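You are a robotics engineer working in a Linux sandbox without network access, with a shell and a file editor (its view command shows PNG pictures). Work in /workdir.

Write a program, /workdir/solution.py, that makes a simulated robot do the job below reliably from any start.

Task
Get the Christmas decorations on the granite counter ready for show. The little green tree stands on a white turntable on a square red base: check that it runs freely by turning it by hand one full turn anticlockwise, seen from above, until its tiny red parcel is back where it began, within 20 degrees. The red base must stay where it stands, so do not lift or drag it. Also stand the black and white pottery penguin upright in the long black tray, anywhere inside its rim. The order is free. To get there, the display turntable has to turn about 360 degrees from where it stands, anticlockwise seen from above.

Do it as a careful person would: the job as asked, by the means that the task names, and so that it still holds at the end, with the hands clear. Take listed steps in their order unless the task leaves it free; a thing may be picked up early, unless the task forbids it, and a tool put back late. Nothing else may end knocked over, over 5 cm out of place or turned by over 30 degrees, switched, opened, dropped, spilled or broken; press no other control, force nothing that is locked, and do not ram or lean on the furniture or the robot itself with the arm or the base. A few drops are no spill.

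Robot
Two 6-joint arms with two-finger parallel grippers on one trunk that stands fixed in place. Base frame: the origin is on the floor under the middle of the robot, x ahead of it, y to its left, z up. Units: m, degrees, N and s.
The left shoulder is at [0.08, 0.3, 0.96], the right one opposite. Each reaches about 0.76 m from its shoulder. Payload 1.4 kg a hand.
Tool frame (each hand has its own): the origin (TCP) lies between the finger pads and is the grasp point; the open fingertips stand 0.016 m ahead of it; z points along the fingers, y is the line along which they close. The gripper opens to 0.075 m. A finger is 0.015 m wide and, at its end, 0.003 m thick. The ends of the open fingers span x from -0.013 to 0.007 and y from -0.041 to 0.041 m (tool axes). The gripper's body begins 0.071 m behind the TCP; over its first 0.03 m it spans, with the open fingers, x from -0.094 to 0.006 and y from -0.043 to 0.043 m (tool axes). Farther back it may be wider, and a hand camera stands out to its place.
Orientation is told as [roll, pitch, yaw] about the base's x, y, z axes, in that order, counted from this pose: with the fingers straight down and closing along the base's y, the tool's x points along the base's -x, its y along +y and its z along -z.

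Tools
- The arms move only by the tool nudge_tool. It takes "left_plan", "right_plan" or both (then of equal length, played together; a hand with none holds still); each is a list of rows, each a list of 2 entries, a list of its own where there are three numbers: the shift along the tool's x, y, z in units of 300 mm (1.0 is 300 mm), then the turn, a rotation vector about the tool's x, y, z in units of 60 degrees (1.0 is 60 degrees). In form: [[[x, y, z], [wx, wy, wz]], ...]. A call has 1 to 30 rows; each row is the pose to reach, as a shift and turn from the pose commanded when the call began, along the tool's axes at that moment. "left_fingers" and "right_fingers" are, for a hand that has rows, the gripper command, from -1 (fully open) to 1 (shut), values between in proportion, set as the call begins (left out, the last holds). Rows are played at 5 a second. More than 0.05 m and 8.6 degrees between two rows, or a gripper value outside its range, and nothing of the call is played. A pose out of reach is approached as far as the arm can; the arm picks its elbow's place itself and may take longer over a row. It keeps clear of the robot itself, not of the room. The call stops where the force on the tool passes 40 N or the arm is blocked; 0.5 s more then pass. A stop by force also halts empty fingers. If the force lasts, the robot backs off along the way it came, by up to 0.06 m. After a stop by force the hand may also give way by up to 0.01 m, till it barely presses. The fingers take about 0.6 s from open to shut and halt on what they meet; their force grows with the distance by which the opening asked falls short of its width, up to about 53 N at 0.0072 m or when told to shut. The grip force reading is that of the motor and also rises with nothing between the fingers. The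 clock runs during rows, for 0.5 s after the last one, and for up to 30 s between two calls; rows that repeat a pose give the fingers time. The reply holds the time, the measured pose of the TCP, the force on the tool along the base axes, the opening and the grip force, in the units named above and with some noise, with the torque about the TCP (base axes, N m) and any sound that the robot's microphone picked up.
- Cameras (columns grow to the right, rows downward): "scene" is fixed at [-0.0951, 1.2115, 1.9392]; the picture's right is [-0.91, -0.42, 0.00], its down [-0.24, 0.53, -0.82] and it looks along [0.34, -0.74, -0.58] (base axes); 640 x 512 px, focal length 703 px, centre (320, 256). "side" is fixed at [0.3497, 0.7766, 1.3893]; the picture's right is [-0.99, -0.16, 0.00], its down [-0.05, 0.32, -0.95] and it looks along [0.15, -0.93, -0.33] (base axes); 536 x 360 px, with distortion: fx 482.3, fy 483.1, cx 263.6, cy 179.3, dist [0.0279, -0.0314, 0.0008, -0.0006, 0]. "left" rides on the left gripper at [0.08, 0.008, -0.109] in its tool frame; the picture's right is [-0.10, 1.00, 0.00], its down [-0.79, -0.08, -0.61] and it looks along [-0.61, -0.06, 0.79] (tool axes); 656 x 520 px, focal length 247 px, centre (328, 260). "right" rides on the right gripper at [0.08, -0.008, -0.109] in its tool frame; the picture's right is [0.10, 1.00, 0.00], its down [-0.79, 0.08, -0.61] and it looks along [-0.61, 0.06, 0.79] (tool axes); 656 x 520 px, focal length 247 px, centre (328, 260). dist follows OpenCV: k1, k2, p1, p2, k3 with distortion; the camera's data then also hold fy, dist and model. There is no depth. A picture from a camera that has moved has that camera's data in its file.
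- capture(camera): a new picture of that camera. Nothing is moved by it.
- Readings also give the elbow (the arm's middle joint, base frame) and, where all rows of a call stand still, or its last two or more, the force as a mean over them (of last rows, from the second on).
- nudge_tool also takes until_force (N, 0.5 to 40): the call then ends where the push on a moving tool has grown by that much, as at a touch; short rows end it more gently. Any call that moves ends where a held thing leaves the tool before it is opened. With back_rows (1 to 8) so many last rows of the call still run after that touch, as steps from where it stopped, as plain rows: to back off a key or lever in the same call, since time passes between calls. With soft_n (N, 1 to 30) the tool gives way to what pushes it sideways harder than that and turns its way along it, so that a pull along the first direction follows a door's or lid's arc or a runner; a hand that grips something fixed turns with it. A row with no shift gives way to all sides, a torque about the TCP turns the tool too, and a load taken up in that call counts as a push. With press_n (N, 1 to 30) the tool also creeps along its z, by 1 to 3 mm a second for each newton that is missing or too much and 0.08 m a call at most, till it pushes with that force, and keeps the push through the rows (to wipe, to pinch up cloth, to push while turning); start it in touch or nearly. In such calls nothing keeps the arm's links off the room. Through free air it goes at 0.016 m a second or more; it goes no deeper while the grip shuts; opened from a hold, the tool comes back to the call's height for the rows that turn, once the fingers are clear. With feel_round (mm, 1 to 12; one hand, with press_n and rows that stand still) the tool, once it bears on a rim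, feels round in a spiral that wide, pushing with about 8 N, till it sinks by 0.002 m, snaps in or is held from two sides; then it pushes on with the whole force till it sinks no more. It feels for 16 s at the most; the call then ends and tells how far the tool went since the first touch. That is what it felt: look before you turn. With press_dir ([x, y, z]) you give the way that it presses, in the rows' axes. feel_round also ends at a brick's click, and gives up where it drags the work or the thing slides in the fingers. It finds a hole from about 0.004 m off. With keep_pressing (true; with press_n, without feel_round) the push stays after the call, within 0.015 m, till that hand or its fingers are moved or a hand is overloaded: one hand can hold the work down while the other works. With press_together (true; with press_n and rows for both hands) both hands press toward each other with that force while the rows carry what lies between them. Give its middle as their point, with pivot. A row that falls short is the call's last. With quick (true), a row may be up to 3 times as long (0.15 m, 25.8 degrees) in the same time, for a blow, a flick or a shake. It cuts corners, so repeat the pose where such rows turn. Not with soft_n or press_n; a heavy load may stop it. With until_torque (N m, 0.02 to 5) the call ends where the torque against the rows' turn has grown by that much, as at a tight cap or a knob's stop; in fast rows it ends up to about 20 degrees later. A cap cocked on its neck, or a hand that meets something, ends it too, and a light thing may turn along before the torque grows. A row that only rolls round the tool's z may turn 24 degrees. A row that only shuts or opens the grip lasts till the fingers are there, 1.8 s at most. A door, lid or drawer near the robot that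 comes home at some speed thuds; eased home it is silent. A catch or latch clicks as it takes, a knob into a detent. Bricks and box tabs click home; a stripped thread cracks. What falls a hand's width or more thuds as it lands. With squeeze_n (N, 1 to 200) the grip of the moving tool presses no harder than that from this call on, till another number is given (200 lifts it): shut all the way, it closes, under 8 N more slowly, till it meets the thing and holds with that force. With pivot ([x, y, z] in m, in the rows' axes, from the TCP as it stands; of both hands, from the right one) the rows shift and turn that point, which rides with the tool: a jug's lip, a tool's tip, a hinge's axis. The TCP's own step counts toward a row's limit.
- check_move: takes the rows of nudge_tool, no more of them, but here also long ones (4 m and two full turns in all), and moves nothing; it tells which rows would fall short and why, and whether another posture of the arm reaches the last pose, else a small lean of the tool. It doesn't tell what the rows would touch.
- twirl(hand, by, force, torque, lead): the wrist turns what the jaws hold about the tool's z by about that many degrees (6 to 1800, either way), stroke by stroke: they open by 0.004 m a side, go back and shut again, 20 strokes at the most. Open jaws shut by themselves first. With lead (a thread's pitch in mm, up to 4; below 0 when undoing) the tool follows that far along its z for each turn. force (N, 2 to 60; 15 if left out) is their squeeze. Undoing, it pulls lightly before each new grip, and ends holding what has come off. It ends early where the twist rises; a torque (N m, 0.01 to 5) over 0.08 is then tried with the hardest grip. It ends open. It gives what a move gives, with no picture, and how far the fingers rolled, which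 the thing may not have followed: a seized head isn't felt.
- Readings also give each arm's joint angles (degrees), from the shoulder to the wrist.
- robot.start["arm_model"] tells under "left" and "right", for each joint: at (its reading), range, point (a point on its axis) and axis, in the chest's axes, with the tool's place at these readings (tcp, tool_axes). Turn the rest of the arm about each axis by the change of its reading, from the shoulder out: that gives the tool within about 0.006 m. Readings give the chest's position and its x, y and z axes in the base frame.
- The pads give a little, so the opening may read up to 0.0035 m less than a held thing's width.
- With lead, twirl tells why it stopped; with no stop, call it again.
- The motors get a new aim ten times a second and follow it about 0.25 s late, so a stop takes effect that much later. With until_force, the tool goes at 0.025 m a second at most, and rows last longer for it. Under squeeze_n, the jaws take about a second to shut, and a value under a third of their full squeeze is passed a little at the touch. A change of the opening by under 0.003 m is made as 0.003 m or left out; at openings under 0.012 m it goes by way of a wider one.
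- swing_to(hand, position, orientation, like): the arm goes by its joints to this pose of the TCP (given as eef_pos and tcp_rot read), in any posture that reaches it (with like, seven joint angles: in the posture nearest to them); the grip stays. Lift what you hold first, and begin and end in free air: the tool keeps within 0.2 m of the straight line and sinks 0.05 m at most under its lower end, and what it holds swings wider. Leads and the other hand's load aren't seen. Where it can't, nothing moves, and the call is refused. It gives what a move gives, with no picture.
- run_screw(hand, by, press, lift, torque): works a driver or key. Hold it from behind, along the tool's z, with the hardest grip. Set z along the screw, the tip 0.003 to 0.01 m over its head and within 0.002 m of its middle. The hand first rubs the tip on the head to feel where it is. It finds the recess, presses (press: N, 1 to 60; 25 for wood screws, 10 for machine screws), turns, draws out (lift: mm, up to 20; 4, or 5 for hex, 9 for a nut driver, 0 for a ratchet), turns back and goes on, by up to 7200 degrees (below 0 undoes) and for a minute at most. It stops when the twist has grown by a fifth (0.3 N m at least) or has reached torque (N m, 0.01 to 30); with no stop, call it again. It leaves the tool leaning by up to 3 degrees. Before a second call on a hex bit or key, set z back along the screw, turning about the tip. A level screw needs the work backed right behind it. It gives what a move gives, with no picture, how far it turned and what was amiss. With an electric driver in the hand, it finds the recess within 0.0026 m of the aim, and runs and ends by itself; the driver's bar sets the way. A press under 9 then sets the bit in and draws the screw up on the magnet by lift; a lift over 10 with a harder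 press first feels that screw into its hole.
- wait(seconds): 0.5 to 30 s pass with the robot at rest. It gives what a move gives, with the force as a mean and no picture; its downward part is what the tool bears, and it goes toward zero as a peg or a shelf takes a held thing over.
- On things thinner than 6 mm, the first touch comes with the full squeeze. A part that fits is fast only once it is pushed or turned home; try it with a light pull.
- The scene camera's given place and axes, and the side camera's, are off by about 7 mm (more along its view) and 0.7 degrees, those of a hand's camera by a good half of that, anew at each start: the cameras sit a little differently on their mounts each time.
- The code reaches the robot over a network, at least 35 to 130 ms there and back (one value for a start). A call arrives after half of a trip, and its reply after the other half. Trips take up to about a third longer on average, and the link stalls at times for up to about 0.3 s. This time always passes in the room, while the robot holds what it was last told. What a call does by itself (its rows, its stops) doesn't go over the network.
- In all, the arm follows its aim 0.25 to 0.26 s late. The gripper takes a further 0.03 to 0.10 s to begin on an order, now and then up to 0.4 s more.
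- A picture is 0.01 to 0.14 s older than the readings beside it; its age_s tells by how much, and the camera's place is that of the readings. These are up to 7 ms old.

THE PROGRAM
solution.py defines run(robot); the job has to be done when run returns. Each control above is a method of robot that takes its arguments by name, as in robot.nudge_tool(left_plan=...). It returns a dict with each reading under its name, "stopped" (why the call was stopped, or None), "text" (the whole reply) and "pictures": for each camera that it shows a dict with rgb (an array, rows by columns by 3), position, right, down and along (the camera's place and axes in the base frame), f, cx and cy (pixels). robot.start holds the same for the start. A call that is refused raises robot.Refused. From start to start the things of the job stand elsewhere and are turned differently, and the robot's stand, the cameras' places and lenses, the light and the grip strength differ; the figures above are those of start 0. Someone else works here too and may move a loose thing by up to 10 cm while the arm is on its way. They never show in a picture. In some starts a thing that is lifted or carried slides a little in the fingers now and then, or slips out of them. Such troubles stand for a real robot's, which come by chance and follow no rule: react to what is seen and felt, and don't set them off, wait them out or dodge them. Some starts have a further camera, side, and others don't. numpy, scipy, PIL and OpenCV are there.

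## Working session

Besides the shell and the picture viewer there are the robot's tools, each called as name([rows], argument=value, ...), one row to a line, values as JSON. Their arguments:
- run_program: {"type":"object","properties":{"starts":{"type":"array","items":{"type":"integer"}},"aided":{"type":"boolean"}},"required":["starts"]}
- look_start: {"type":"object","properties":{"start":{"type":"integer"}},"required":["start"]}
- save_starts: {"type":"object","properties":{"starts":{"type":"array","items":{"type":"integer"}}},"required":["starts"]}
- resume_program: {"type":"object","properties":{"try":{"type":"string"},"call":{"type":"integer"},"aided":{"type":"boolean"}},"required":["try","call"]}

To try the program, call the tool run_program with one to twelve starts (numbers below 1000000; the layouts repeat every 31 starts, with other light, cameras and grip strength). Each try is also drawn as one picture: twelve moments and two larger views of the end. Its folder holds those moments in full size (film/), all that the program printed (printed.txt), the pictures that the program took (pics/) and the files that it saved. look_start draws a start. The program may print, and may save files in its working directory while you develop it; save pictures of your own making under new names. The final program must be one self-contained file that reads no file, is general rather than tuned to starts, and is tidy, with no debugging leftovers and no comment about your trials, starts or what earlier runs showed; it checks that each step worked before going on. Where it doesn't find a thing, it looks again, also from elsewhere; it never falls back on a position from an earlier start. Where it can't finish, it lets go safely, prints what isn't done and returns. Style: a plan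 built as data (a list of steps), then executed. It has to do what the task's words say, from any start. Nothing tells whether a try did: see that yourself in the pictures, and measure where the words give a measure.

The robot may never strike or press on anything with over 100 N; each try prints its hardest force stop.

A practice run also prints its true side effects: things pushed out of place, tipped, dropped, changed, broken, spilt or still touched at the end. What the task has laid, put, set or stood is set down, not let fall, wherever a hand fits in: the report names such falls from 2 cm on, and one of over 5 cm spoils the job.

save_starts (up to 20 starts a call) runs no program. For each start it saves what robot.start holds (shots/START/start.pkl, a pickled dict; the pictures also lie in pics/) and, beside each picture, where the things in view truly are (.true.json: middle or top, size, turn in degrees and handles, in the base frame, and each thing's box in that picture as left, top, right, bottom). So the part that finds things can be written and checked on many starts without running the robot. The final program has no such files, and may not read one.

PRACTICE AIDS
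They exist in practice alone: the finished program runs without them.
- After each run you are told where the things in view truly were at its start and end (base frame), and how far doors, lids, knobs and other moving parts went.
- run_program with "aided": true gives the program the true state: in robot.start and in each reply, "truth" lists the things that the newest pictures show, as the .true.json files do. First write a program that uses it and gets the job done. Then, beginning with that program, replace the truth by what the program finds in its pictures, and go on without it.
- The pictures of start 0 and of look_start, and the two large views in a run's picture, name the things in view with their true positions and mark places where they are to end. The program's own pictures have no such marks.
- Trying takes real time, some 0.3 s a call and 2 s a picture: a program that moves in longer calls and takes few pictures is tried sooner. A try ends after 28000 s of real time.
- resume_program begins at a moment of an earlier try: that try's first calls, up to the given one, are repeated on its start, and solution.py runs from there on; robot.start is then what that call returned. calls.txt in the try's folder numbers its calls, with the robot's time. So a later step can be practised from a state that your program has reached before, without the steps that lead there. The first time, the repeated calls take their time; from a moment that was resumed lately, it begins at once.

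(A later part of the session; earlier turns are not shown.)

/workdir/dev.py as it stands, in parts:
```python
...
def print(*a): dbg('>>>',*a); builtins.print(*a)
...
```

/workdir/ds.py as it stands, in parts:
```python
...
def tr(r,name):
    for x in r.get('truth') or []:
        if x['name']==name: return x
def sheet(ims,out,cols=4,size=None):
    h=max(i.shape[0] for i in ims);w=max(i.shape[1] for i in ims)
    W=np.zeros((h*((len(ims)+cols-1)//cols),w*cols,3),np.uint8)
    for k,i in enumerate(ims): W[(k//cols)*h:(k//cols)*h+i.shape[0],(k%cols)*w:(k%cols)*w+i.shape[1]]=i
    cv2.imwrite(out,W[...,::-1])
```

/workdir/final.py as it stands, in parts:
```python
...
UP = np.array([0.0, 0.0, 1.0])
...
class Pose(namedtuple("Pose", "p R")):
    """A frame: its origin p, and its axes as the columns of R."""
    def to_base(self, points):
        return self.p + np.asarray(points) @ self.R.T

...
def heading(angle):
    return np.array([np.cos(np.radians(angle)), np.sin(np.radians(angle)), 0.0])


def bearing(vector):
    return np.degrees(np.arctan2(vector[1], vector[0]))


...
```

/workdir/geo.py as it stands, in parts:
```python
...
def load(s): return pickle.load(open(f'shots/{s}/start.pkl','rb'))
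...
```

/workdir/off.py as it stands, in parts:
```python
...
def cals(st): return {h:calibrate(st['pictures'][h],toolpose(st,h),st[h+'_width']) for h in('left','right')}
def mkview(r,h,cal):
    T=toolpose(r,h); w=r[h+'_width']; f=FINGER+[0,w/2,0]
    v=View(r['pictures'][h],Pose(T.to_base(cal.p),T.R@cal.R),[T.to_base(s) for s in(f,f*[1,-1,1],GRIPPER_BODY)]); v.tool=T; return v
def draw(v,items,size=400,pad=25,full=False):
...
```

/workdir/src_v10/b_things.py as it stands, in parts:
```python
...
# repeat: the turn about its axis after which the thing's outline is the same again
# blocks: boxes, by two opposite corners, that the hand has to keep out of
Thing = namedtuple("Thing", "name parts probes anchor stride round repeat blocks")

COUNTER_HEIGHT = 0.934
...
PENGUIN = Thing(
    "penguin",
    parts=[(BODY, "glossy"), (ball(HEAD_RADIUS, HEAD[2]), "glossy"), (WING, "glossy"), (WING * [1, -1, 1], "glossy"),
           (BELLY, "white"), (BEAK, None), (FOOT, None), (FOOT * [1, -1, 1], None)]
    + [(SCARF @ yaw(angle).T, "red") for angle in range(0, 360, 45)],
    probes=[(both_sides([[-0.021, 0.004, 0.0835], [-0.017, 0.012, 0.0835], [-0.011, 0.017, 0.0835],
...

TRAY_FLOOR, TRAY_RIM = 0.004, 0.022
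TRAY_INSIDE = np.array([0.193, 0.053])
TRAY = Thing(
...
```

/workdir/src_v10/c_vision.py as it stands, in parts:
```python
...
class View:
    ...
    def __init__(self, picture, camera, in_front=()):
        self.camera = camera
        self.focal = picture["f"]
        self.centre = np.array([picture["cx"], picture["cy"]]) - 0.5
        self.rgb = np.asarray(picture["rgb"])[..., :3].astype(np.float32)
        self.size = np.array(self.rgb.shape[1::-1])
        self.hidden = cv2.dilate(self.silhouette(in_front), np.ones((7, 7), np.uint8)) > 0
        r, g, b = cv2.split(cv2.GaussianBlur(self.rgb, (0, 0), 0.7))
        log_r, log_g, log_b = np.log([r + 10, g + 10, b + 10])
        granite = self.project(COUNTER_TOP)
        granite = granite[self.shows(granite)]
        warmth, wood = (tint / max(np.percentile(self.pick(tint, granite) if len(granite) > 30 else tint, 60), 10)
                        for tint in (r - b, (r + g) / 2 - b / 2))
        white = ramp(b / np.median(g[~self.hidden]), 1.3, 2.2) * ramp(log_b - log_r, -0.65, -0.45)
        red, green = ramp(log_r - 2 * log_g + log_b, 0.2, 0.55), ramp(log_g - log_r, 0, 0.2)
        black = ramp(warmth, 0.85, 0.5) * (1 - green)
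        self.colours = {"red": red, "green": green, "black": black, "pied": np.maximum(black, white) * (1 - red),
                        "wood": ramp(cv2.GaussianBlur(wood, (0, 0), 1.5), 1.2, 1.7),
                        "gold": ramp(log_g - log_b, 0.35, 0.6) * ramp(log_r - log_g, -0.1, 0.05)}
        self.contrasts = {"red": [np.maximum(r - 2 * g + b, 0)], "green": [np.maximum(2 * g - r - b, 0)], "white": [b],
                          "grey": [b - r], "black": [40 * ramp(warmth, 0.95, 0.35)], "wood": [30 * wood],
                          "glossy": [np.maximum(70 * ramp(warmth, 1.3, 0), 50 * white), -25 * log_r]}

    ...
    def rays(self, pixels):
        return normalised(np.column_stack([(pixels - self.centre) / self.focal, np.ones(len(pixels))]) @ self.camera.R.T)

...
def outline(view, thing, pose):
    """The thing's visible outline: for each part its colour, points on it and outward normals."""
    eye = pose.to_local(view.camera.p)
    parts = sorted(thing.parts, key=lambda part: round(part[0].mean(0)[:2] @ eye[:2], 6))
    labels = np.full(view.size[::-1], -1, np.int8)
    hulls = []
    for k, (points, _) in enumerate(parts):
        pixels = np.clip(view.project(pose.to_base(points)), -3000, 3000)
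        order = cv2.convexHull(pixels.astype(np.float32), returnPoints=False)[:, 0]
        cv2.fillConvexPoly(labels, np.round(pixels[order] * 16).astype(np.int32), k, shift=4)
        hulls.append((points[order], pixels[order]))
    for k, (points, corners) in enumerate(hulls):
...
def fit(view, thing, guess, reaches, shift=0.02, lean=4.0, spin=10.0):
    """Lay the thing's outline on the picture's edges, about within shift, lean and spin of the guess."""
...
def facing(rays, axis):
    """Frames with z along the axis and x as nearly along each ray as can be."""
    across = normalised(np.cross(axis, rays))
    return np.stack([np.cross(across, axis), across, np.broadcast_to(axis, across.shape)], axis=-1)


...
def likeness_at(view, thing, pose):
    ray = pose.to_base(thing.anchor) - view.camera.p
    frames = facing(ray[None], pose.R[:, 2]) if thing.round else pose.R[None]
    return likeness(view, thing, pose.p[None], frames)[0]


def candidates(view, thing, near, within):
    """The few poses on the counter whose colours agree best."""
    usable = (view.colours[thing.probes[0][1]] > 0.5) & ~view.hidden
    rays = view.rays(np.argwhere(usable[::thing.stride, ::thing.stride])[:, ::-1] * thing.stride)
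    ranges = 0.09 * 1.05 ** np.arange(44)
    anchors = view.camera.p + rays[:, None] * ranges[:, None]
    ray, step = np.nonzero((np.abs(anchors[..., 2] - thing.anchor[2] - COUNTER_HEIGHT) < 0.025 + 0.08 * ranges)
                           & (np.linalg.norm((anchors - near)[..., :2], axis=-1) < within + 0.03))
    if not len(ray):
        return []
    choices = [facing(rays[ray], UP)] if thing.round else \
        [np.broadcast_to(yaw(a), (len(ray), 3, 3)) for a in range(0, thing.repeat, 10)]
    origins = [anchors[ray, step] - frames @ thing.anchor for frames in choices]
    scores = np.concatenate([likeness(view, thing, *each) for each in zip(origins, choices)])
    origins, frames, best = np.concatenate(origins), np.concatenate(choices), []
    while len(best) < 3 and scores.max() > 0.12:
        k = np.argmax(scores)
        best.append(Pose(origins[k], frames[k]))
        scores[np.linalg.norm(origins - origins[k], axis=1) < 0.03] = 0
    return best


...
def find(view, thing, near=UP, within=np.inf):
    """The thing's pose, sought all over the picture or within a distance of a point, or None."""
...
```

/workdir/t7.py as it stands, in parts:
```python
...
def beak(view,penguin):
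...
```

run_program(starts=[0,1,2,3,4,8,9,11,12,14], aided=true)

```text
start 0: the program ran to its end; ended at 110 s after 45 calls; force stops 0; side effects: none; picture: runs/053_start0/film.png
truly, at the start (base frame, m): display turntable middle [0.55, 0.167, 1.014], turned to 0.0 degrees (shut 0.0, open 360.0); pottery penguin middle [0.682, -0.059, 0.994], turned 82.0 degrees; black tray top [0.546, -0.133, 0.938], turned 88.0 degrees; turning display switch middle [0.545, 0.231, 0.958], slid to 0.0 (shut 0.0, open 0.01); turning tree display middle [0.55, 0.168, 0.959], turned -90.0 degrees; left stocking holder middle [0.245, -0.59, 0.893], turned -90.0 degrees; long black tray middle [0.546, -0.133, 0.945], turned 88.0 degrees; stocking loop middle [0.21, -0.591, 0.844], turned -91.0 degrees; tall cookie tin middle [0.6, 0.413, 1.048], turned -90.0 degrees; cookie tin lid middle [0.6, 0.413, 1.155], turned -90.0 degrees; near cupboard left door middle [0.493, 0.348, 0.509], turned to 0.0 degrees (shut 0.0, open 88.0); left christmas stocking middle [0.212, -0.588, 0.558], its own corners [[0.249, -0.492, 0.457], [0.196, -0.63, 0.342], [0.167, -0.702, 0.735], [0.212, -0.588, 0.821]], 20% lying open; near cupboard right door middle [0.493, -0.17, 0.509], turned to 0.0 degrees (shut 0.0, open 88.0)
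truly, at the end (base frame, m): display turntable middle [0.55, 0.167, 1.014], turned to 0.0 degrees (shut 0.0, open 360.0); pottery penguin middle [0.568, -0.087, 0.998], turned 88.0 degrees; black tray top [0.546, -0.133, 0.938], turned 88.0 degrees; turning display switch middle [0.545, 0.231, 0.958], slid to 0.0 (shut 0.0, open 0.01); long black tray middle [0.546, -0.133, 0.945], turned 88.0 degrees; turning tree display middle [0.55, 0.168, 0.959], turned -90.0 degrees; tall cookie tin middle [0.6, 0.413, 1.048], turned -90.0 degrees; cookie tin lid middle [0.6, 0.413, 1.155], turned -90.0 degrees; left stocking holder middle [0.245, -0.59, 0.893], turned -90.0 degrees; stocking loop middle [0.21, -0.591, 0.844], turned -91.0 degrees
truly, parts that move: display turntable turns from 0 (shut) to 360 (open) degrees: 0 at the start, 0 to 0 on the way, 0 at the end; turning display switch slides from 0 (shut) to 10 (open) mm: 0 at the start, 0 to 0 on the way, 0 at the end; near cupboard left door turns from 0 (shut) to 88 (open) degrees: 0 at the start, 0 to 0 on the way, 0 at the end; near cupboard right door turns from 0 (shut) to 88 (open) degrees: 0 at the start, 0 to 0 on the way, 0 at the end

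start 1: the program ran to its end; ended at 118 s after 47 calls; force stops 0; side effects: penguin figurine tipped; picture: runs/053_start1/film.png
truly, at the start (base frame, m): display turntable middle [0.55, 0.269, 1.014], turned to 0.0 degrees (shut 0.0, open 360.0); pottery penguin middle [0.648, -0.027, 0.994], turned -120.0 degrees; black tray top [0.55, -0.045, 0.938], turned -90.0 degrees; left stocking holder middle [0.245, -0.49, 0.893], turned -90.0 degrees; turning tree display middle [0.55, 0.27, 0.959], turned -90.0 degrees; long black tray middle [0.55, -0.045, 0.945], turned -90.0 degrees; tall cookie tin middle [0.6, 0.515, 1.048], turned -90.0 degrees; left christmas stocking middle [0.212, -0.488, 0.558], its own corners [[0.249, -0.392, 0.457], [0.196, -0.53, 0.342], [0.167, -0.602, 0.735], [0.212, -0.488, 0.821]], 20% lying open; near cupboard left door middle [0.493, 0.448, 0.509], turned to 0.0 degrees (shut 0.0, open 88.0)
truly, at the end (base frame, m): display turntable middle [0.55, 0.269, 1.014], turned to 0.0 degrees (shut 0.0, open 360.0); pottery penguin middle [0.51, -0.032, 0.975], turned -36.0 degrees; black tray top [0.55, -0.045, 0.938], turned -90.0 degrees; turning tree display middle [0.55, 0.27, 0.959], turned -90.0 degrees; left stocking holder middle [0.245, -0.49, 0.893], turned -90.0 degrees; long black tray middle [0.55, -0.045, 0.945], turned -90.0 degrees; tall cookie tin middle [0.6, 0.515, 1.048], turned -90.0 degrees; cookie tin lid middle [0.6, 0.515, 1.155], turned -90.0 degrees
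truly, parts that move: display turntable turns from 0 (shut) to 360 (open) degrees: 0 at the start, 0 to 0 on the way, 0 at the end; near cupboard left door turns from 0 (shut) to 88 (open) degrees: 0 at the start, 0 to 0 on the way, 0 at the end

start 2: the program ran to its end; ended at 112 s after 47 calls; force stops 0; side effects: none; picture: runs/053_start2/film.png
truly, at the start (base frame, m): display turntable middle [0.55, 0.202, 1.014], turned to 0.0 degrees (shut 0.0, open 360.0); pottery penguin middle [0.675, -0.042, 0.994], turned -90.0 degrees; black tray top [0.55, -0.112, 0.938], turned -90.0 degrees; left stocking holder middle [0.245, -0.54, 0.893], turned -90.0 degrees; turning tree display middle [0.55, 0.203, 0.959], turned -90.0 degrees; long black tray middle [0.55, -0.112, 0.945], turned -90.0 degrees; tall cookie tin middle [0.6, 0.448, 1.048], turned -90.0 degrees; left christmas stocking middle [0.212, -0.538, 0.558], its own corners [[0.249, -0.442, 0.457], [0.196, -0.58, 0.342], [0.167, -0.652, 0.735], [0.212, -0.538, 0.821]], 20% lying open; cookie tin lid middle [0.6, 0.448, 1.155], turned -90.0 degrees; near cupboard left door middle [0.493, 0.398, 0.509], turned to 0.0 degrees (shut 0.0, open 88.0)
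truly, at the end (base frame, m): display turntable middle [0.55, 0.202, 1.014], turned to 0.0 degrees (shut 0.0, open 360.0); pottery penguin middle [0.564, -0.044, 0.998], turned -100.0 degrees; turning display switch middle [0.545, 0.266, 0.958], slid to 0.0 (shut 0.0, open 0.01); turning tree display middle [0.55, 0.203, 0.959], turned -90.0 degrees; long black tray middle [0.549, -0.112, 0.945], turned -90.0 degrees; tall cookie tin middle [0.6, 0.448, 1.048], turned -90.0 degrees; left stocking holder middle [0.245, -0.54, 0.893], turned -90.0 degrees; cookie tin lid middle [0.6, 0.448, 1.155], turned -90.0 degrees; stocking loop middle [0.21, -0.541, 0.844], turned -91.0 degrees
truly, parts that move: display turntable turns from 0 (shut) to 360 (open) degrees: 0 at the start, 0 to 0 on the way, 0 at the end; near cupboard left door turns from 0 (shut) to 88 (open) degrees: 0 at the start, 0 to 0 on the way, 0 at the end; turning display switch slides from 0 (shut) to 10 (open) mm: 0 at the start, 0 to 0 on the way, 0 at the end

start 3: the program ran to its end; ended at 110 s after 45 calls; force stops 0; side effects: penguin figurine tipped; picture: runs/053_start3/film.png
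truly, at the start (base frame, m): display turntable middle [0.55, 0.301, 1.014], turned to 0.0 degrees (shut 0.0, open 360.0); pottery penguin middle [0.669, 0.001, 0.994], turned -107.0 degrees; black tray top [0.55, -0.013, 0.938], turned -90.0 degrees; turning tree display middle [0.55, 0.302, 0.959], turned -90.0 degrees; turning display switch middle [0.545, 0.365, 0.958], slid to 0.0 (shut 0.0, open 0.01); long black tray middle [0.55, -0.013, 0.945], turned -90.0 degrees; left christmas stocking middle [0.212, -0.538, 0.558], its own corners [[0.249, -0.442, 0.457], [0.196, -0.58, 0.342], [0.167, -0.652, 0.735], [0.212, -0.538, 0.821]], 20% lying open; tall cookie tin middle [0.6, 0.547, 1.048], turned -90.0 degrees; near cupboard left door middle [0.493, 0.398, 0.509], turned to 0.0 degrees (shut 0.0, open 88.0)
truly, at the end (base frame, m): display turntable middle [0.55, 0.301, 1.014], turned to 0.0 degrees (shut 0.0, open 360.0); pottery penguin middle [0.584, 0.005, 0.977], turned -83.0 degrees; black tray top [0.55, -0.013, 0.938], turned -90.0 degrees; turning tree display middle [0.55, 0.302, 0.959], turned -90.0 degrees; turning display switch middle [0.545, 0.365, 0.958], slid to 0.0 (shut 0.0, open 0.01); long black tray middle [0.55, -0.013, 0.945], turned -90.0 degrees; tall cookie tin middle [0.6, 0.547, 1.048], turned -90.0 degrees; cookie tin lid middle [0.6, 0.547, 1.155], turned -90.0 degrees
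truly, parts that move: display turntable turns from 0 (shut) to 360 (open) degrees: 0 at the start, 0 to 0 on the way, 0 at the end; turning display switch slides from 0 (shut) to 10 (open) mm: 0 at the start, 0 to 0 on the way, 0 at the end; near cupboard left door turns from 0 (shut) to 88 (open) degrees: 0 at the start, 0 to 0 on the way, 0 at the end

start 4: the program ran to its end; ended at 117 s after 46 calls; force stops 0; side effects: none; picture: runs/053_start4/film.png
truly, at the start (base frame, m): display turntable middle [0.55, 0.285, 1.014], turned to 0.0 degrees (shut 0.0, open 360.0); pottery penguin middle [0.675, 0.027, 0.994], turned 74.0 degrees; black tray top [0.55, -0.029, 0.938], turned -90.0 degrees; left stocking holder middle [0.245, -0.49, 0.893], turned -90.0 degrees; turning tree display middle [0.55, 0.286, 0.959], turned -90.0 degrees; turning display switch middle [0.545, 0.349, 0.958], slid to 0.0 (shut 0.0, open 0.01); stocking loop middle [0.21, -0.491, 0.844], turned -91.0 degrees; long black tray middle [0.55, -0.029, 0.945], turned -90.0 degrees; left christmas stocking middle [0.212, -0.488, 0.558], its own corners [[0.249, -0.392, 0.457], [0.196, -0.53, 0.342], [0.167, -0.602, 0.735], [0.212, -0.488, 0.821]], 20% lying open; tall cookie tin middle [0.6, 0.53, 1.048], turned -90.0 degrees; near cupboard left door middle [0.493, 0.448, 0.509], turned to 0.0 degrees (shut 0.0, open 88.0)
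truly, at the end (base frame, m): display turntable middle [0.55, 0.285, 1.014], turned to 0.0 degrees (shut 0.0, open 360.0); pottery penguin middle [0.562, 0.103, 0.998], turned 79.0 degrees; black tray top [0.55, -0.029, 0.938], turned -90.0 degrees; turning tree display middle [0.55, 0.286, 0.959], turned -90.0 degrees; turning display switch middle [0.545, 0.349, 0.958], slid to 0.0 (shut 0.0, open 0.01); left stocking holder middle [0.245, -0.49, 0.893], turned -90.0 degrees; long black tray middle [0.55, -0.029, 0.945], turned -90.0 degrees; stocking loop middle [0.21, -0.491, 0.844], turned -91.0 degrees; tall cookie tin middle [0.6, 0.53, 1.048], turned -90.0 degrees; cookie tin lid middle [0.6, 0.53, 1.155], turned -90.0 degrees
truly, parts that move: display turntable turns from 0 (shut) to 360 (open) degrees: 0 at the start, 0 to 0 on the way, 0 at the end; turning display switch slides from 0 (shut) to 10 (open) mm: 0 at the start, 0 to 0 on the way, 0 at the end; near cupboard left door turns from 0 (shut) to 88 (open) degrees: 0 at the start, 0 to 0 on the way, 0 at the end

start 8: the program ran to its end; ended at 102 s after 44 calls; force stops 0; side effects: none; picture: runs/053_start8/film.png
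truly, at the start (base frame, m): display turntable middle [0.55, 0.24, 1.014], turned to 0.0 degrees (shut 0.0, open 360.0); pottery penguin middle [0.686, -0.092, 0.994], turned 51.0 degrees; black tray top [0.545, -0.044, 0.938], turned -92.0 degrees; turning display switch middle [0.545, 0.304, 0.958], slid to 0.0 (shut 0.0, open 0.01); turning tree display middle [0.55, 0.241, 0.959], turned -90.0 degrees; left stocking holder middle [0.245, -0.59, 0.893], turned -90.0 degrees; stocking loop middle [0.21, -0.591, 0.844], turned -91.0 degrees; long black tray middle [0.545, -0.044, 0.945], turned -92.0 degrees; tall cookie tin middle [0.6, 0.486, 1.048], turned -90.0 degrees; near cupboard left door middle [0.493, 0.348, 0.509], turned to 0.0 degrees (shut 0.0, open 88.0); left christmas stocking middle [0.212, -0.588, 0.558], its own corners [[0.249, -0.492, 0.457], [0.196, -0.63, 0.342], [0.167, -0.702, 0.735], [0.212, -0.588, 0.821]], 20% lying open; near cupboard right door middle [0.493, -0.17, 0.509], turned to 0.0 degrees (shut 0.0, open 88.0); cookie tin lid middle [0.6, 0.486, 1.155], turned -90.0 degrees
truly, at the end (base frame, m): display turntable middle [0.55, 0.24, 1.014], turned to 0.0 degrees (shut 0.0, open 360.0); pottery penguin middle [0.557, -0.075, 0.998], turned 14.0 degrees; black tray top [0.545, -0.044, 0.938], turned -92.0 degrees; turning display switch middle [0.545, 0.304, 0.958], slid to 0.0 (shut 0.0, open 0.01); turning tree display middle [0.55, 0.241, 0.959], turned -90.0 degrees; long black tray middle [0.545, -0.044, 0.945], turned -92.0 degrees; tall cookie tin middle [0.6, 0.486, 1.048], turned -90.0 degrees; left stocking holder middle [0.245, -0.59, 0.893], turned -90.0 degrees; cookie tin lid middle [0.6, 0.486, 1.155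], turned -90.0 degrees; stocking loop middle [0.21, -0.591, 0.844], turned -91.0 degrees
truly, parts that move: display turntable turns from 0 (shut) to 360 (open) degrees: 0 at the start, 0 to 0 on the way, 0 at the end; turning display switch slides from 0 (shut) to 10 (open) mm: 0 at the start, 0 to 0 on the way, 0 at the end; near cupboard left door turns from 0 (shut) to 88 (open) degrees: 0 at the start, 0 to 0 on the way, 0 at the end; near cupboard right door turns from 0 (shut) to 88 (open) degrees: 0 at the start, 0 to 0 on the way, 0 at the end

start 9: the program ran to its end; ended at 141 s after 57 calls; force stops 0; side effects: penguin figurine tipped; picture: runs/053_start9/film.png
truly, at the start (base frame, m): display turntable middle [0.55, 0.152, 1.014], turned to 0.0 degrees (shut 0.0, open 360.0); pottery penguin middle [0.686, -0.08, 0.994], turned -147.0 degrees; black tray top [0.55, -0.162, 0.938], turned -90.0 degrees; turning display switch middle [0.545, 0.216, 0.958], slid to 0.0 (shut 0.0, open 0.01); long black tray middle [0.55, -0.162, 0.945], turned -90.0 degrees; turning tree display middle [0.55, 0.153, 0.959], turned -90.0 degrees; tall cookie tin middle [0.6, 0.398, 1.048], turned -90.0 degrees; left stocking holder middle [0.245, -0.69, 0.893], turned -90.0 degrees; stocking loop middle [0.21, -0.691, 0.844], turned -91.0 degrees; cookie tin lid middle [0.6, 0.398, 1.155], turned -90.0 degrees; near cupboard right door middle [0.493, -0.27, 0.509], turned to 0.0 degrees (shut 0.0, open 88.0); near cupboard left door middle [0.493, 0.248, 0.509], turned to 0.0 degrees (shut 0.0, open 88.0)
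truly, at the end (base frame, m): display turntable middle [0.55, 0.152, 1.014], turned to 0.0 degrees (shut 0.0, open 360.0); pottery penguin middle [0.586, -0.126, 0.977], turned -79.0 degrees; turning display switch middle [0.545, 0.216, 0.958], slid to 0.0 (shut 0.0, open 0.01); long black tray middle [0.55, -0.162, 0.945], turned -90.0 degrees; turning tree display middle [0.55, 0.153, 0.959], turned -90.0 degrees; tall cookie tin middle [0.6, 0.398, 1.048], turned -90.0 degrees; cookie tin lid middle [0.6, 0.398, 1.155], turned -90.0 degrees
truly, parts that move: display turntable turns from 0 (shut) to 360 (open) degrees: 0 at the start, 0 to 0 on the way, 0 at the end; turning display switch slides from 0 (shut) to 10 (open) mm: 0 at the start, 0 to 0 on the way, 0 at the end; near cupboard right door turns from 0 (shut) to 88 (open) degrees: 0 at the start, 0 to 0 on the way, 0 at the end; near cupboard left door turns from 0 (shut) to 88 (open) degrees: 0 at the start, 0 to 0 on the way, 0 at the end
Approach: the penguin is no longer where it stood.

start 11: the program ran to its end; ended at 103 s after 45 calls; force stops 0; side effects: penguin figurine tipped; picture: runs/053_start11/film.png
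truly, at the start (base frame, m): display turntable middle [0.55, 0.069, 1.014], turned to 0.0 degrees (shut 0.0, open 360.0); pottery penguin middle [0.673, -0.154, 0.994], turned -163.0 degrees; black tray top [0.55, -0.245, 0.938], turned -90.0 degrees; long black tray middle [0.55, -0.245, 0.945], turned -90.0 degrees; turning display switch middle [0.545, 0.133, 0.958], slid to 0.0 (shut 0.0, open 0.01); tall cookie tin middle [0.6, 0.315, 1.048], turned -90.0 degrees; turning tree display middle [0.55, 0.07, 0.959], turned -90.0 degrees; left stocking holder middle [0.245, -0.69, 0.893], turned -90.0 degrees; cookie tin lid middle [0.6, 0.315, 1.155], turned -90.0 degrees; stocking loop middle [0.21, -0.691, 0.844], turned -91.0 degrees; near cupboard right door middle [0.493, -0.27, 0.509], turned to 0.0 degrees (shut 0.0, open 88.0); near cupboard left door middle [0.493, 0.248, 0.509], turned to 0.0 degrees (shut 0.0, open 88.0)
truly, at the end (base frame, m): display turntable middle [0.55, 0.069, 1.014], turned to 0.0 degrees (shut 0.0, open 360.0); pottery penguin middle [0.585, -0.131, 0.976], turned 85.0 degrees; black tray top [0.55, -0.245, 0.938], turned -90.0 degrees; long black tray middle [0.55, -0.245, 0.945], turned -90.0 degrees; turning display switch middle [0.545, 0.133, 0.958], slid to 0.0 (shut 0.0, open 0.01); tall cookie tin middle [0.6, 0.315, 1.048], turned -90.0 degrees; turning tree display middle [0.55, 0.07, 0.959], turned -90.0 degrees; cookie tin lid middle [0.6, 0.315, 1.155], turned -90.0 degrees
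truly, parts that move: display turntable turns from 0 (shut) to 360 (open) degrees: 0 at the start, 0 to 0 on the way, 0 at the end; turning display switch slides from 0 (shut) to 10 (open) mm: 0 at the start, 0 to 0 on the way, 0 at the end; near cupboard right door turns from 0 (shut) to 88 (open) degrees: 0 at the start, 0 to 0 on the way, 0 at the end; near cupboard left door turns from 0 (shut) to 88 (open) degrees: 0 at the start, 0 to 0 on the way, 0 at the end

start 12: the program ran to its end; ended at 105 s after 45 calls; force stops 0; side effects: penguin figurine tipped; picture: runs/053_start12/film.png
truly, at the start (base frame, m): display turntable middle [0.55, 0.09, 1.014], turned to 0.0 degrees (shut 0.0, open 360.0); pottery penguin middle [0.685, -0.123, 0.994], turned -77.0 degrees; black tray top [0.55, -0.224, 0.938], turned -90.0 degrees; long black tray middle [0.55, -0.224, 0.945], turned -90.0 degrees; turning display switch middle [0.545, 0.154, 0.958], slid to 0.0 (shut 0.0, open 0.01); turning tree display middle [0.55, 0.091, 0.959], turned -90.0 degrees; tall cookie tin middle [0.6, 0.336, 1.048], turned -90.0 degrees; left stocking holder middle [0.245, -0.69, 0.893], turned -90.0 degrees; cookie tin lid middle [0.6, 0.336, 1.155], turned -90.0 degrees; stocking loop middle [0.21, -0.691, 0.844], turned -91.0 degrees; near cupboard right door middle [0.493, -0.27, 0.509], turned to 0.0 degrees (shut 0.0, open 88.0); near cupboard left door middle [0.493, 0.248, 0.509], turned to 0.0 degrees (shut 0.0, open 88.0)
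truly, at the end (base frame, m): display turntable middle [0.55, 0.09, 1.014], turned to 0.0 degrees (shut 0.0, open 360.0); pottery penguin middle [0.588, -0.092, 0.977], turned -79.0 degrees; black tray top [0.551, -0.224, 0.938], turned -90.0 degrees; long black tray middle [0.551, -0.224, 0.945], turned -90.0 degrees; turning display switch middle [0.545, 0.154, 0.958], slid to 0.0 (shut 0.0, open 0.01); tall cookie tin middle [0.6, 0.336, 1.048], turned -90.0 degrees; turning tree display middle [0.55, 0.091, 0.959], turned -90.0 degrees; cookie tin lid middle [0.6, 0.336, 1.155], turned -90.0 degrees
truly, parts that move: display turntable turns from 0 (shut) to 360 (open) degrees: 0 at the start, 0 to 0 on the way, 0 at the end; turning display switch slides from 0 (shut) to 10 (open) mm: 0 at the start, 0 to 0 on the way, 0 at the end; near cupboard right door turns from 0 (shut) to 88 (open) degrees: 0 at the start, 0 to 0 on the way, 0 at the end; near cupboard left door turns from 0 (shut) to 88 (open) degrees: 0 at the start, 0 to 0 on the way, 0 at the end

start 14: the program ran to its end; ended at 122 s after 51 calls; force stops 0; side effects: none; picture: runs/053_start14/film.png
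truly, at the start (base frame, m): display turntable middle [0.55, 0.327, 1.014], turned to 0.0 degrees (shut 0.0, open 360.0); pottery penguin middle [0.686, 0.021, 0.994], turned 72.0 degrees; black tray top [0.541, 0.051, 0.938], turned 94.0 degrees; left stocking holder middle [0.245, -0.49, 0.893], turned -90.0 degrees; turning tree display middle [0.55, 0.328, 0.959], turned -90.0 degrees; stocking loop middle [0.21, -0.491, 0.844], turned -91.0 degrees; turning display switch middle [0.545, 0.391, 0.958], slid to 0.0 (shut 0.0, open 0.01); long black tray middle [0.541, 0.051, 0.945], turned 94.0 degrees; left christmas stocking middle [0.212, -0.488, 0.558], its own corners [[0.249, -0.392, 0.457], [0.196, -0.53, 0.342], [0.167, -0.602, 0.735], [0.212, -0.488, 0.821]], 20% lying open; tall cookie tin middle [0.6, 0.573, 1.048], turned -90.0 degrees
truly, at the end (base frame, m): display turntable middle [0.55, 0.327, 1.014], turned to 0.0 degrees (shut 0.0, open 360.0); pottery penguin middle [0.553, 0.047, 0.998], turned 77.0 degrees; black tray top [0.541, 0.051, 0.938], turned 94.0 degrees; turning tree display middle [0.55, 0.328, 0.959], turned -90.0 degrees; turning display switch middle [0.545, 0.391, 0.958], slid to 0.0 (shut 0.0, open 0.01); left stocking holder middle [0.245, -0.49, 0.893], turned -90.0 degrees; long black tray middle [0.541, 0.051, 0.945], turned 94.0 degrees; stocking loop middle [0.21, -0.491, 0.844], turned -91.0 degrees; tall cookie tin middle [0.6, 0.573, 1.048], turned -90.0 degrees; cookie tin lid middle [0.6, 0.573, 1.155], turned -90.0 degrees
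truly, parts that move: display turntable turns from 0 (shut) to 360 (open) degrees: 0 at the start, 0 to 0 on the way, 0 at the end; turning display switch slides from 0 (shut) to 10 (open) mm: 0 at the start, 0 to 0 on the way, 0 at the end
```

```bash
cd /workdir; python - <<'E'
import re
p='src/b_things.py'; s=open(p).read()
s=s.replace('''# blocks: boxes, by two opposite corners, that the hand has to keep out of
Thing = namedtuple("Thing", "name parts probes anchor stride round repeat blocks")''','''# blocks: boxes, by two opposite corners, that the hand has to keep out of
# axes:   the directions in which its axis may point
Thing = namedtuple("Thing", "name parts probes anchor stride round repeat blocks axes", defaults=[[UP]])''')
s=s.replace('''
TRAY_FLOOR, TRAY_RIM''','''
# Lying in the black tray it has next to no outline, and is known by its scarf, belly, feet and beak.
FALLEN_PENGUIN = PENGUIN._replace(
    name="fallen penguin",
    parts=[(points, colour or "orange") for points, colour in PENGUIN.parts],
    probes=PENGUIN.probes[:5],
    blocks=[([-0.033, -0.036, 0], [0.036, 0.036, 0.06])],
    axes=[heading(angle) for angle in range(0, 360, 15)])

TRAY_FLOOR, TRAY_RIM''')
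open(p,'w').write(s)
p='src/c_vision.py'; s=open(p).read()
s=s.replace('''"grey": [b - r], "black"''','''"grey": [b - r], "orange": [r - b], "black"''')
s=s.replace("key=lambda part: round(part[0].mean(0)[:2] @ eye[:2], 6))","key=lambda part: round(part[0].mean(0) @ np.minimum(eye, [np.inf, np.inf, 0]), 6))")
s=s.replace("choices = [facing(rays[ray], UP)] if thing.round else","choices = [facing(rays[ray], axis) for axis in thing.axes] if thing.round else")
open(p,'w').write(s)
E
cat > f1.py <<'E'
from off import *
import sys
RUNS=['053_start1','053_start3','053_start9','053_start11','053_start12','048_start67','040_start234','038_start228']
V=[]
for r in RUNS:
    st=pickle.load(open(f'runs/{r}/start.pkl','rb')); C=cals(st); L=pickle.load(open(f'runs/{r}/log.pkl','rb'))
    for step,h,rd,n in L[-6:]:
        V.append((r,n,h,C[h],rd))
pickle.dump([(r,n,h,tuple(c),{k:v for k,v in rd.items() if k!='text'}) for r,n,h,c,rd in V],open('fviews.pkl','wb'))
E
python f1.py; cat > f2.py <<'E'
from off import *
from multiprocessing import Pool
V=pickle.load(open('fviews.pkl','rb'))
def one(x):
    r,n,h,c,rd=x; v=mkview(rd,h,Pose(*c)); t=time.time()
    up=find(v,PENGUIN); p=find(v,FALLEN_PENGUIN); T=tr(rd,'pottery penguin')
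    s=f"{r} {n} {h} up {up is not None} "
    if p: s+=f"c {p.to_base([0,0,.06])} axis {bearing(p.R[:,2]):.0f} tilt {np.degrees(np.arccos(p.R[2,2])):.0f} q {fit(v,FALLEN_PENGUIN,p,(2,)).quality:.2f} l {likeness_at(v,FALLEN_PENGUIN,p):.2f}"
    s+=f" | {T and (T['centre'],T['tilt'])} {time.time()-t:.1f}s"
    return s,draw(v,[(FALLEN_PENGUIN,p)],size=220)
if __name__=='__main__':
    R=Pool(8).map(one,V)
    for s,_ in R: print(s)
    sheet([i for _,i in R],'/tmp/m.png',6)
E
OMP_NUM_THREADS=1 python f2.py
```

```text
053_start1 34 right up False c [ 0.5298 -0.0081  0.9903] axis -121 tilt 91 q 0.72 l 0.66 | ([0.51, -0.032, 0.975], 87) 29.3s
053_start1 36 right up False c [ 0.5146 -0.0085  0.9774] axis -121 tilt 91 q 0.67 l 0.62 | ([0.51, -0.032, 0.975], 87) 21.4s
053_start1 38 right up False  | ([0.51, -0.032, 0.975], 87) 28.1s
053_start1 42 left up False c [ 0.5236 -0.0375  0.9657] axis -120 tilt 86 q 0.77 l 0.93 | ([0.51, -0.032, 0.975], 87) 32.0s
053_start1 44 left up False c [ 0.5159 -0.0281  0.9711] axis -116 tilt 88 q 0.72 l 0.97 | ([0.51, -0.032, 0.975], 87) 25.5s
053_start1 46 left up False  | ([0.51, -0.032, 0.975], 87) 36.2s
053_start3 32 right up False  | ([0.584, 0.005, 0.977], 81) 32.0s
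053_start3 34 right up False  | ([0.584, 0.005, 0.977], 81) 18.1s
053_start3 36 right up False  | ([0.584, 0.005, 0.977], 81) 21.3s
053_start3 40 left up False  | ([0.584, 0.005, 0.977], 81) 36.2s
053_start3 42 left up False c [0.5814 0.0072 0.9599] axis 18 tilt 81 q 0.74 l 0.29 | ([0.584, 0.005, 0.977], 81) 15.5s
053_start3 44 left up False c [ 0.5919 -0.0074  0.9503] axis 20 tilt 83 q 0.74 l 0.58 | ([0.584, 0.005, 0.977], 81) 47.5s
053_start9 44 right up False  | ([0.586, -0.126, 0.977], 81) 29.3s
053_start9 46 right up False  | ([0.586, -0.126, 0.977], 81) 23.3s
053_start9 48 right up False  | ([0.586, -0.126, 0.977], 81) 33.9s
053_start9 52 left up False c [ 0.6031 -0.1397  1.0109] axis 23 tilt 80 q 0.76 l 0.73 | ([0.586, -0.126, 0.977], 81) 23.7s
053_start9 54 left up False c [ 0.5929 -0.1444  1.0034] axis 23 tilt 83 q 0.78 l 0.56 | ([0.586, -0.126, 0.977], 81) 30.9s
053_start9 56 left up False c [ 0.7443 -0.2713  0.9768] axis 44 tilt 88 q 0.69 l 0.24 | ([0.586, -0.126, 0.977], 81) 36.2s
053_start11 32 right up False  | ([0.585, -0.131, 0.976], 85) 25.3s
053_start11 34 right up False  | ([0.585, -0.131, 0.976], 85) 27.4s
053_start11 36 right up False  | ([0.585, -0.131, 0.976], 85) 41.3s
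053_start11 40 left up False  | ([0.585, -0.131, 0.976], 85) 26.7s
053_start11 42 left up False  | ([0.585, -0.131, 0.976], 85) 33.9s
053_start11 44 left up False c [ 0.7188 -0.2379  0.9767] axis 12 tilt 88 q 0.60 l 0.32 | ([0.585, -0.131, 0.976], 85) 40.3s
053_start12 32 right up False  | ([0.588, -0.092, 0.977], 81) 24.4s
053_start12 34 right up False  | ([0.588, -0.092, 0.977], 81) 28.3s
053_start12 36 right up False  | ([0.588, -0.092, 0.977], 81) 39.9s
053_start12 40 left up False c [ 0.6019 -0.0946  0.9765] axis 22 tilt 80 q 0.77 l 0.68 | ([0.588, -0.092, 0.977], 81) 27.5s
053_start12 42 left up False c [ 0.5977 -0.0955  0.981 ] axis 22 tilt 81 q 0.76 l 0.63 | ([0.588, -0.092, 0.977], 81) 28.8s
053_start12 44 left up False c [ 0.6004 -0.0893  0.9759] axis 20 tilt 83 q 0.86 l 0.24 | ([0.588, -0.092, 0.977], 81) 44.0s
048_start67 54 right up False c [ 0.5444 -0.0751  0.969 ] axis -125 tilt 97 q 0.64 l 0.58 | ([0.549, -0.073, 0.967], 99) 28.0s
048_start67 56 right up False c [ 0.5592 -0.0689  0.9622] axis -119 tilt 100 q 0.54 l 0.44 | ([0.549, -0.073, 0.967], 99) 24.3s
048_start67 58 right up False c [ 0.5481 -0.0754  0.9659] axis -124 tilt 97 q 0.66 l 0.62 | ([0.549, -0.073, 0.967], 99) 29.9s
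048_start67 62 left up False c [ 0.5729 -0.0952  0.9485] axis -129 tilt 96 q 0.63 l 0.69 | ([0.549, -0.073, 0.967], 99) 33.3s
048_start67 64 left up False c [ 0.5566 -0.0765  0.9521] axis -123 tilt 97 q 0.65 l 0.84 | ([0.549, -0.073, 0.967], 99) 15.3s
048_start67 66 left up False  | ([0.549, -0.073, 0.967], 99) 42.2s
040_start234 56 right up False  | ([0.585, -0.109, 0.977], 81) 25.6s
040_start234 58 right up False  | ([0.585, -0.109, 0.977], 81) 23.5s
040_start234 60 right up False  | ([0.585, -0.109, 0.977], 81) 28.8s
040_start234 64 left up False c [ 0.7773 -0.253   0.9449] axis 41 tilt 85 q 0.42 l 0.25 | ([0.585, -0.109, 0.977], 81) 25.1s
040_start234 66 left up False  | ([0.585, -0.109, 0.977], 81) 34.9s
040_start234 68 left up False c [ 0.6356 -0.1224  1.005 ] axis 19 tilt 81 q 0.80 l 0.45 | ([0.585, -0.109, 0.977], 81) 23.0s
038_start228 167 right up False  | None 27.1s
038_start228 169 right up False  | None 20.4s
038_start228 171 right up False  | None 40.2s
038_start228 175 left up False  | None 8.8s
038_start228 177 left up False  | None 31.6s
038_start228 179 left up False  | None 14.9s
```

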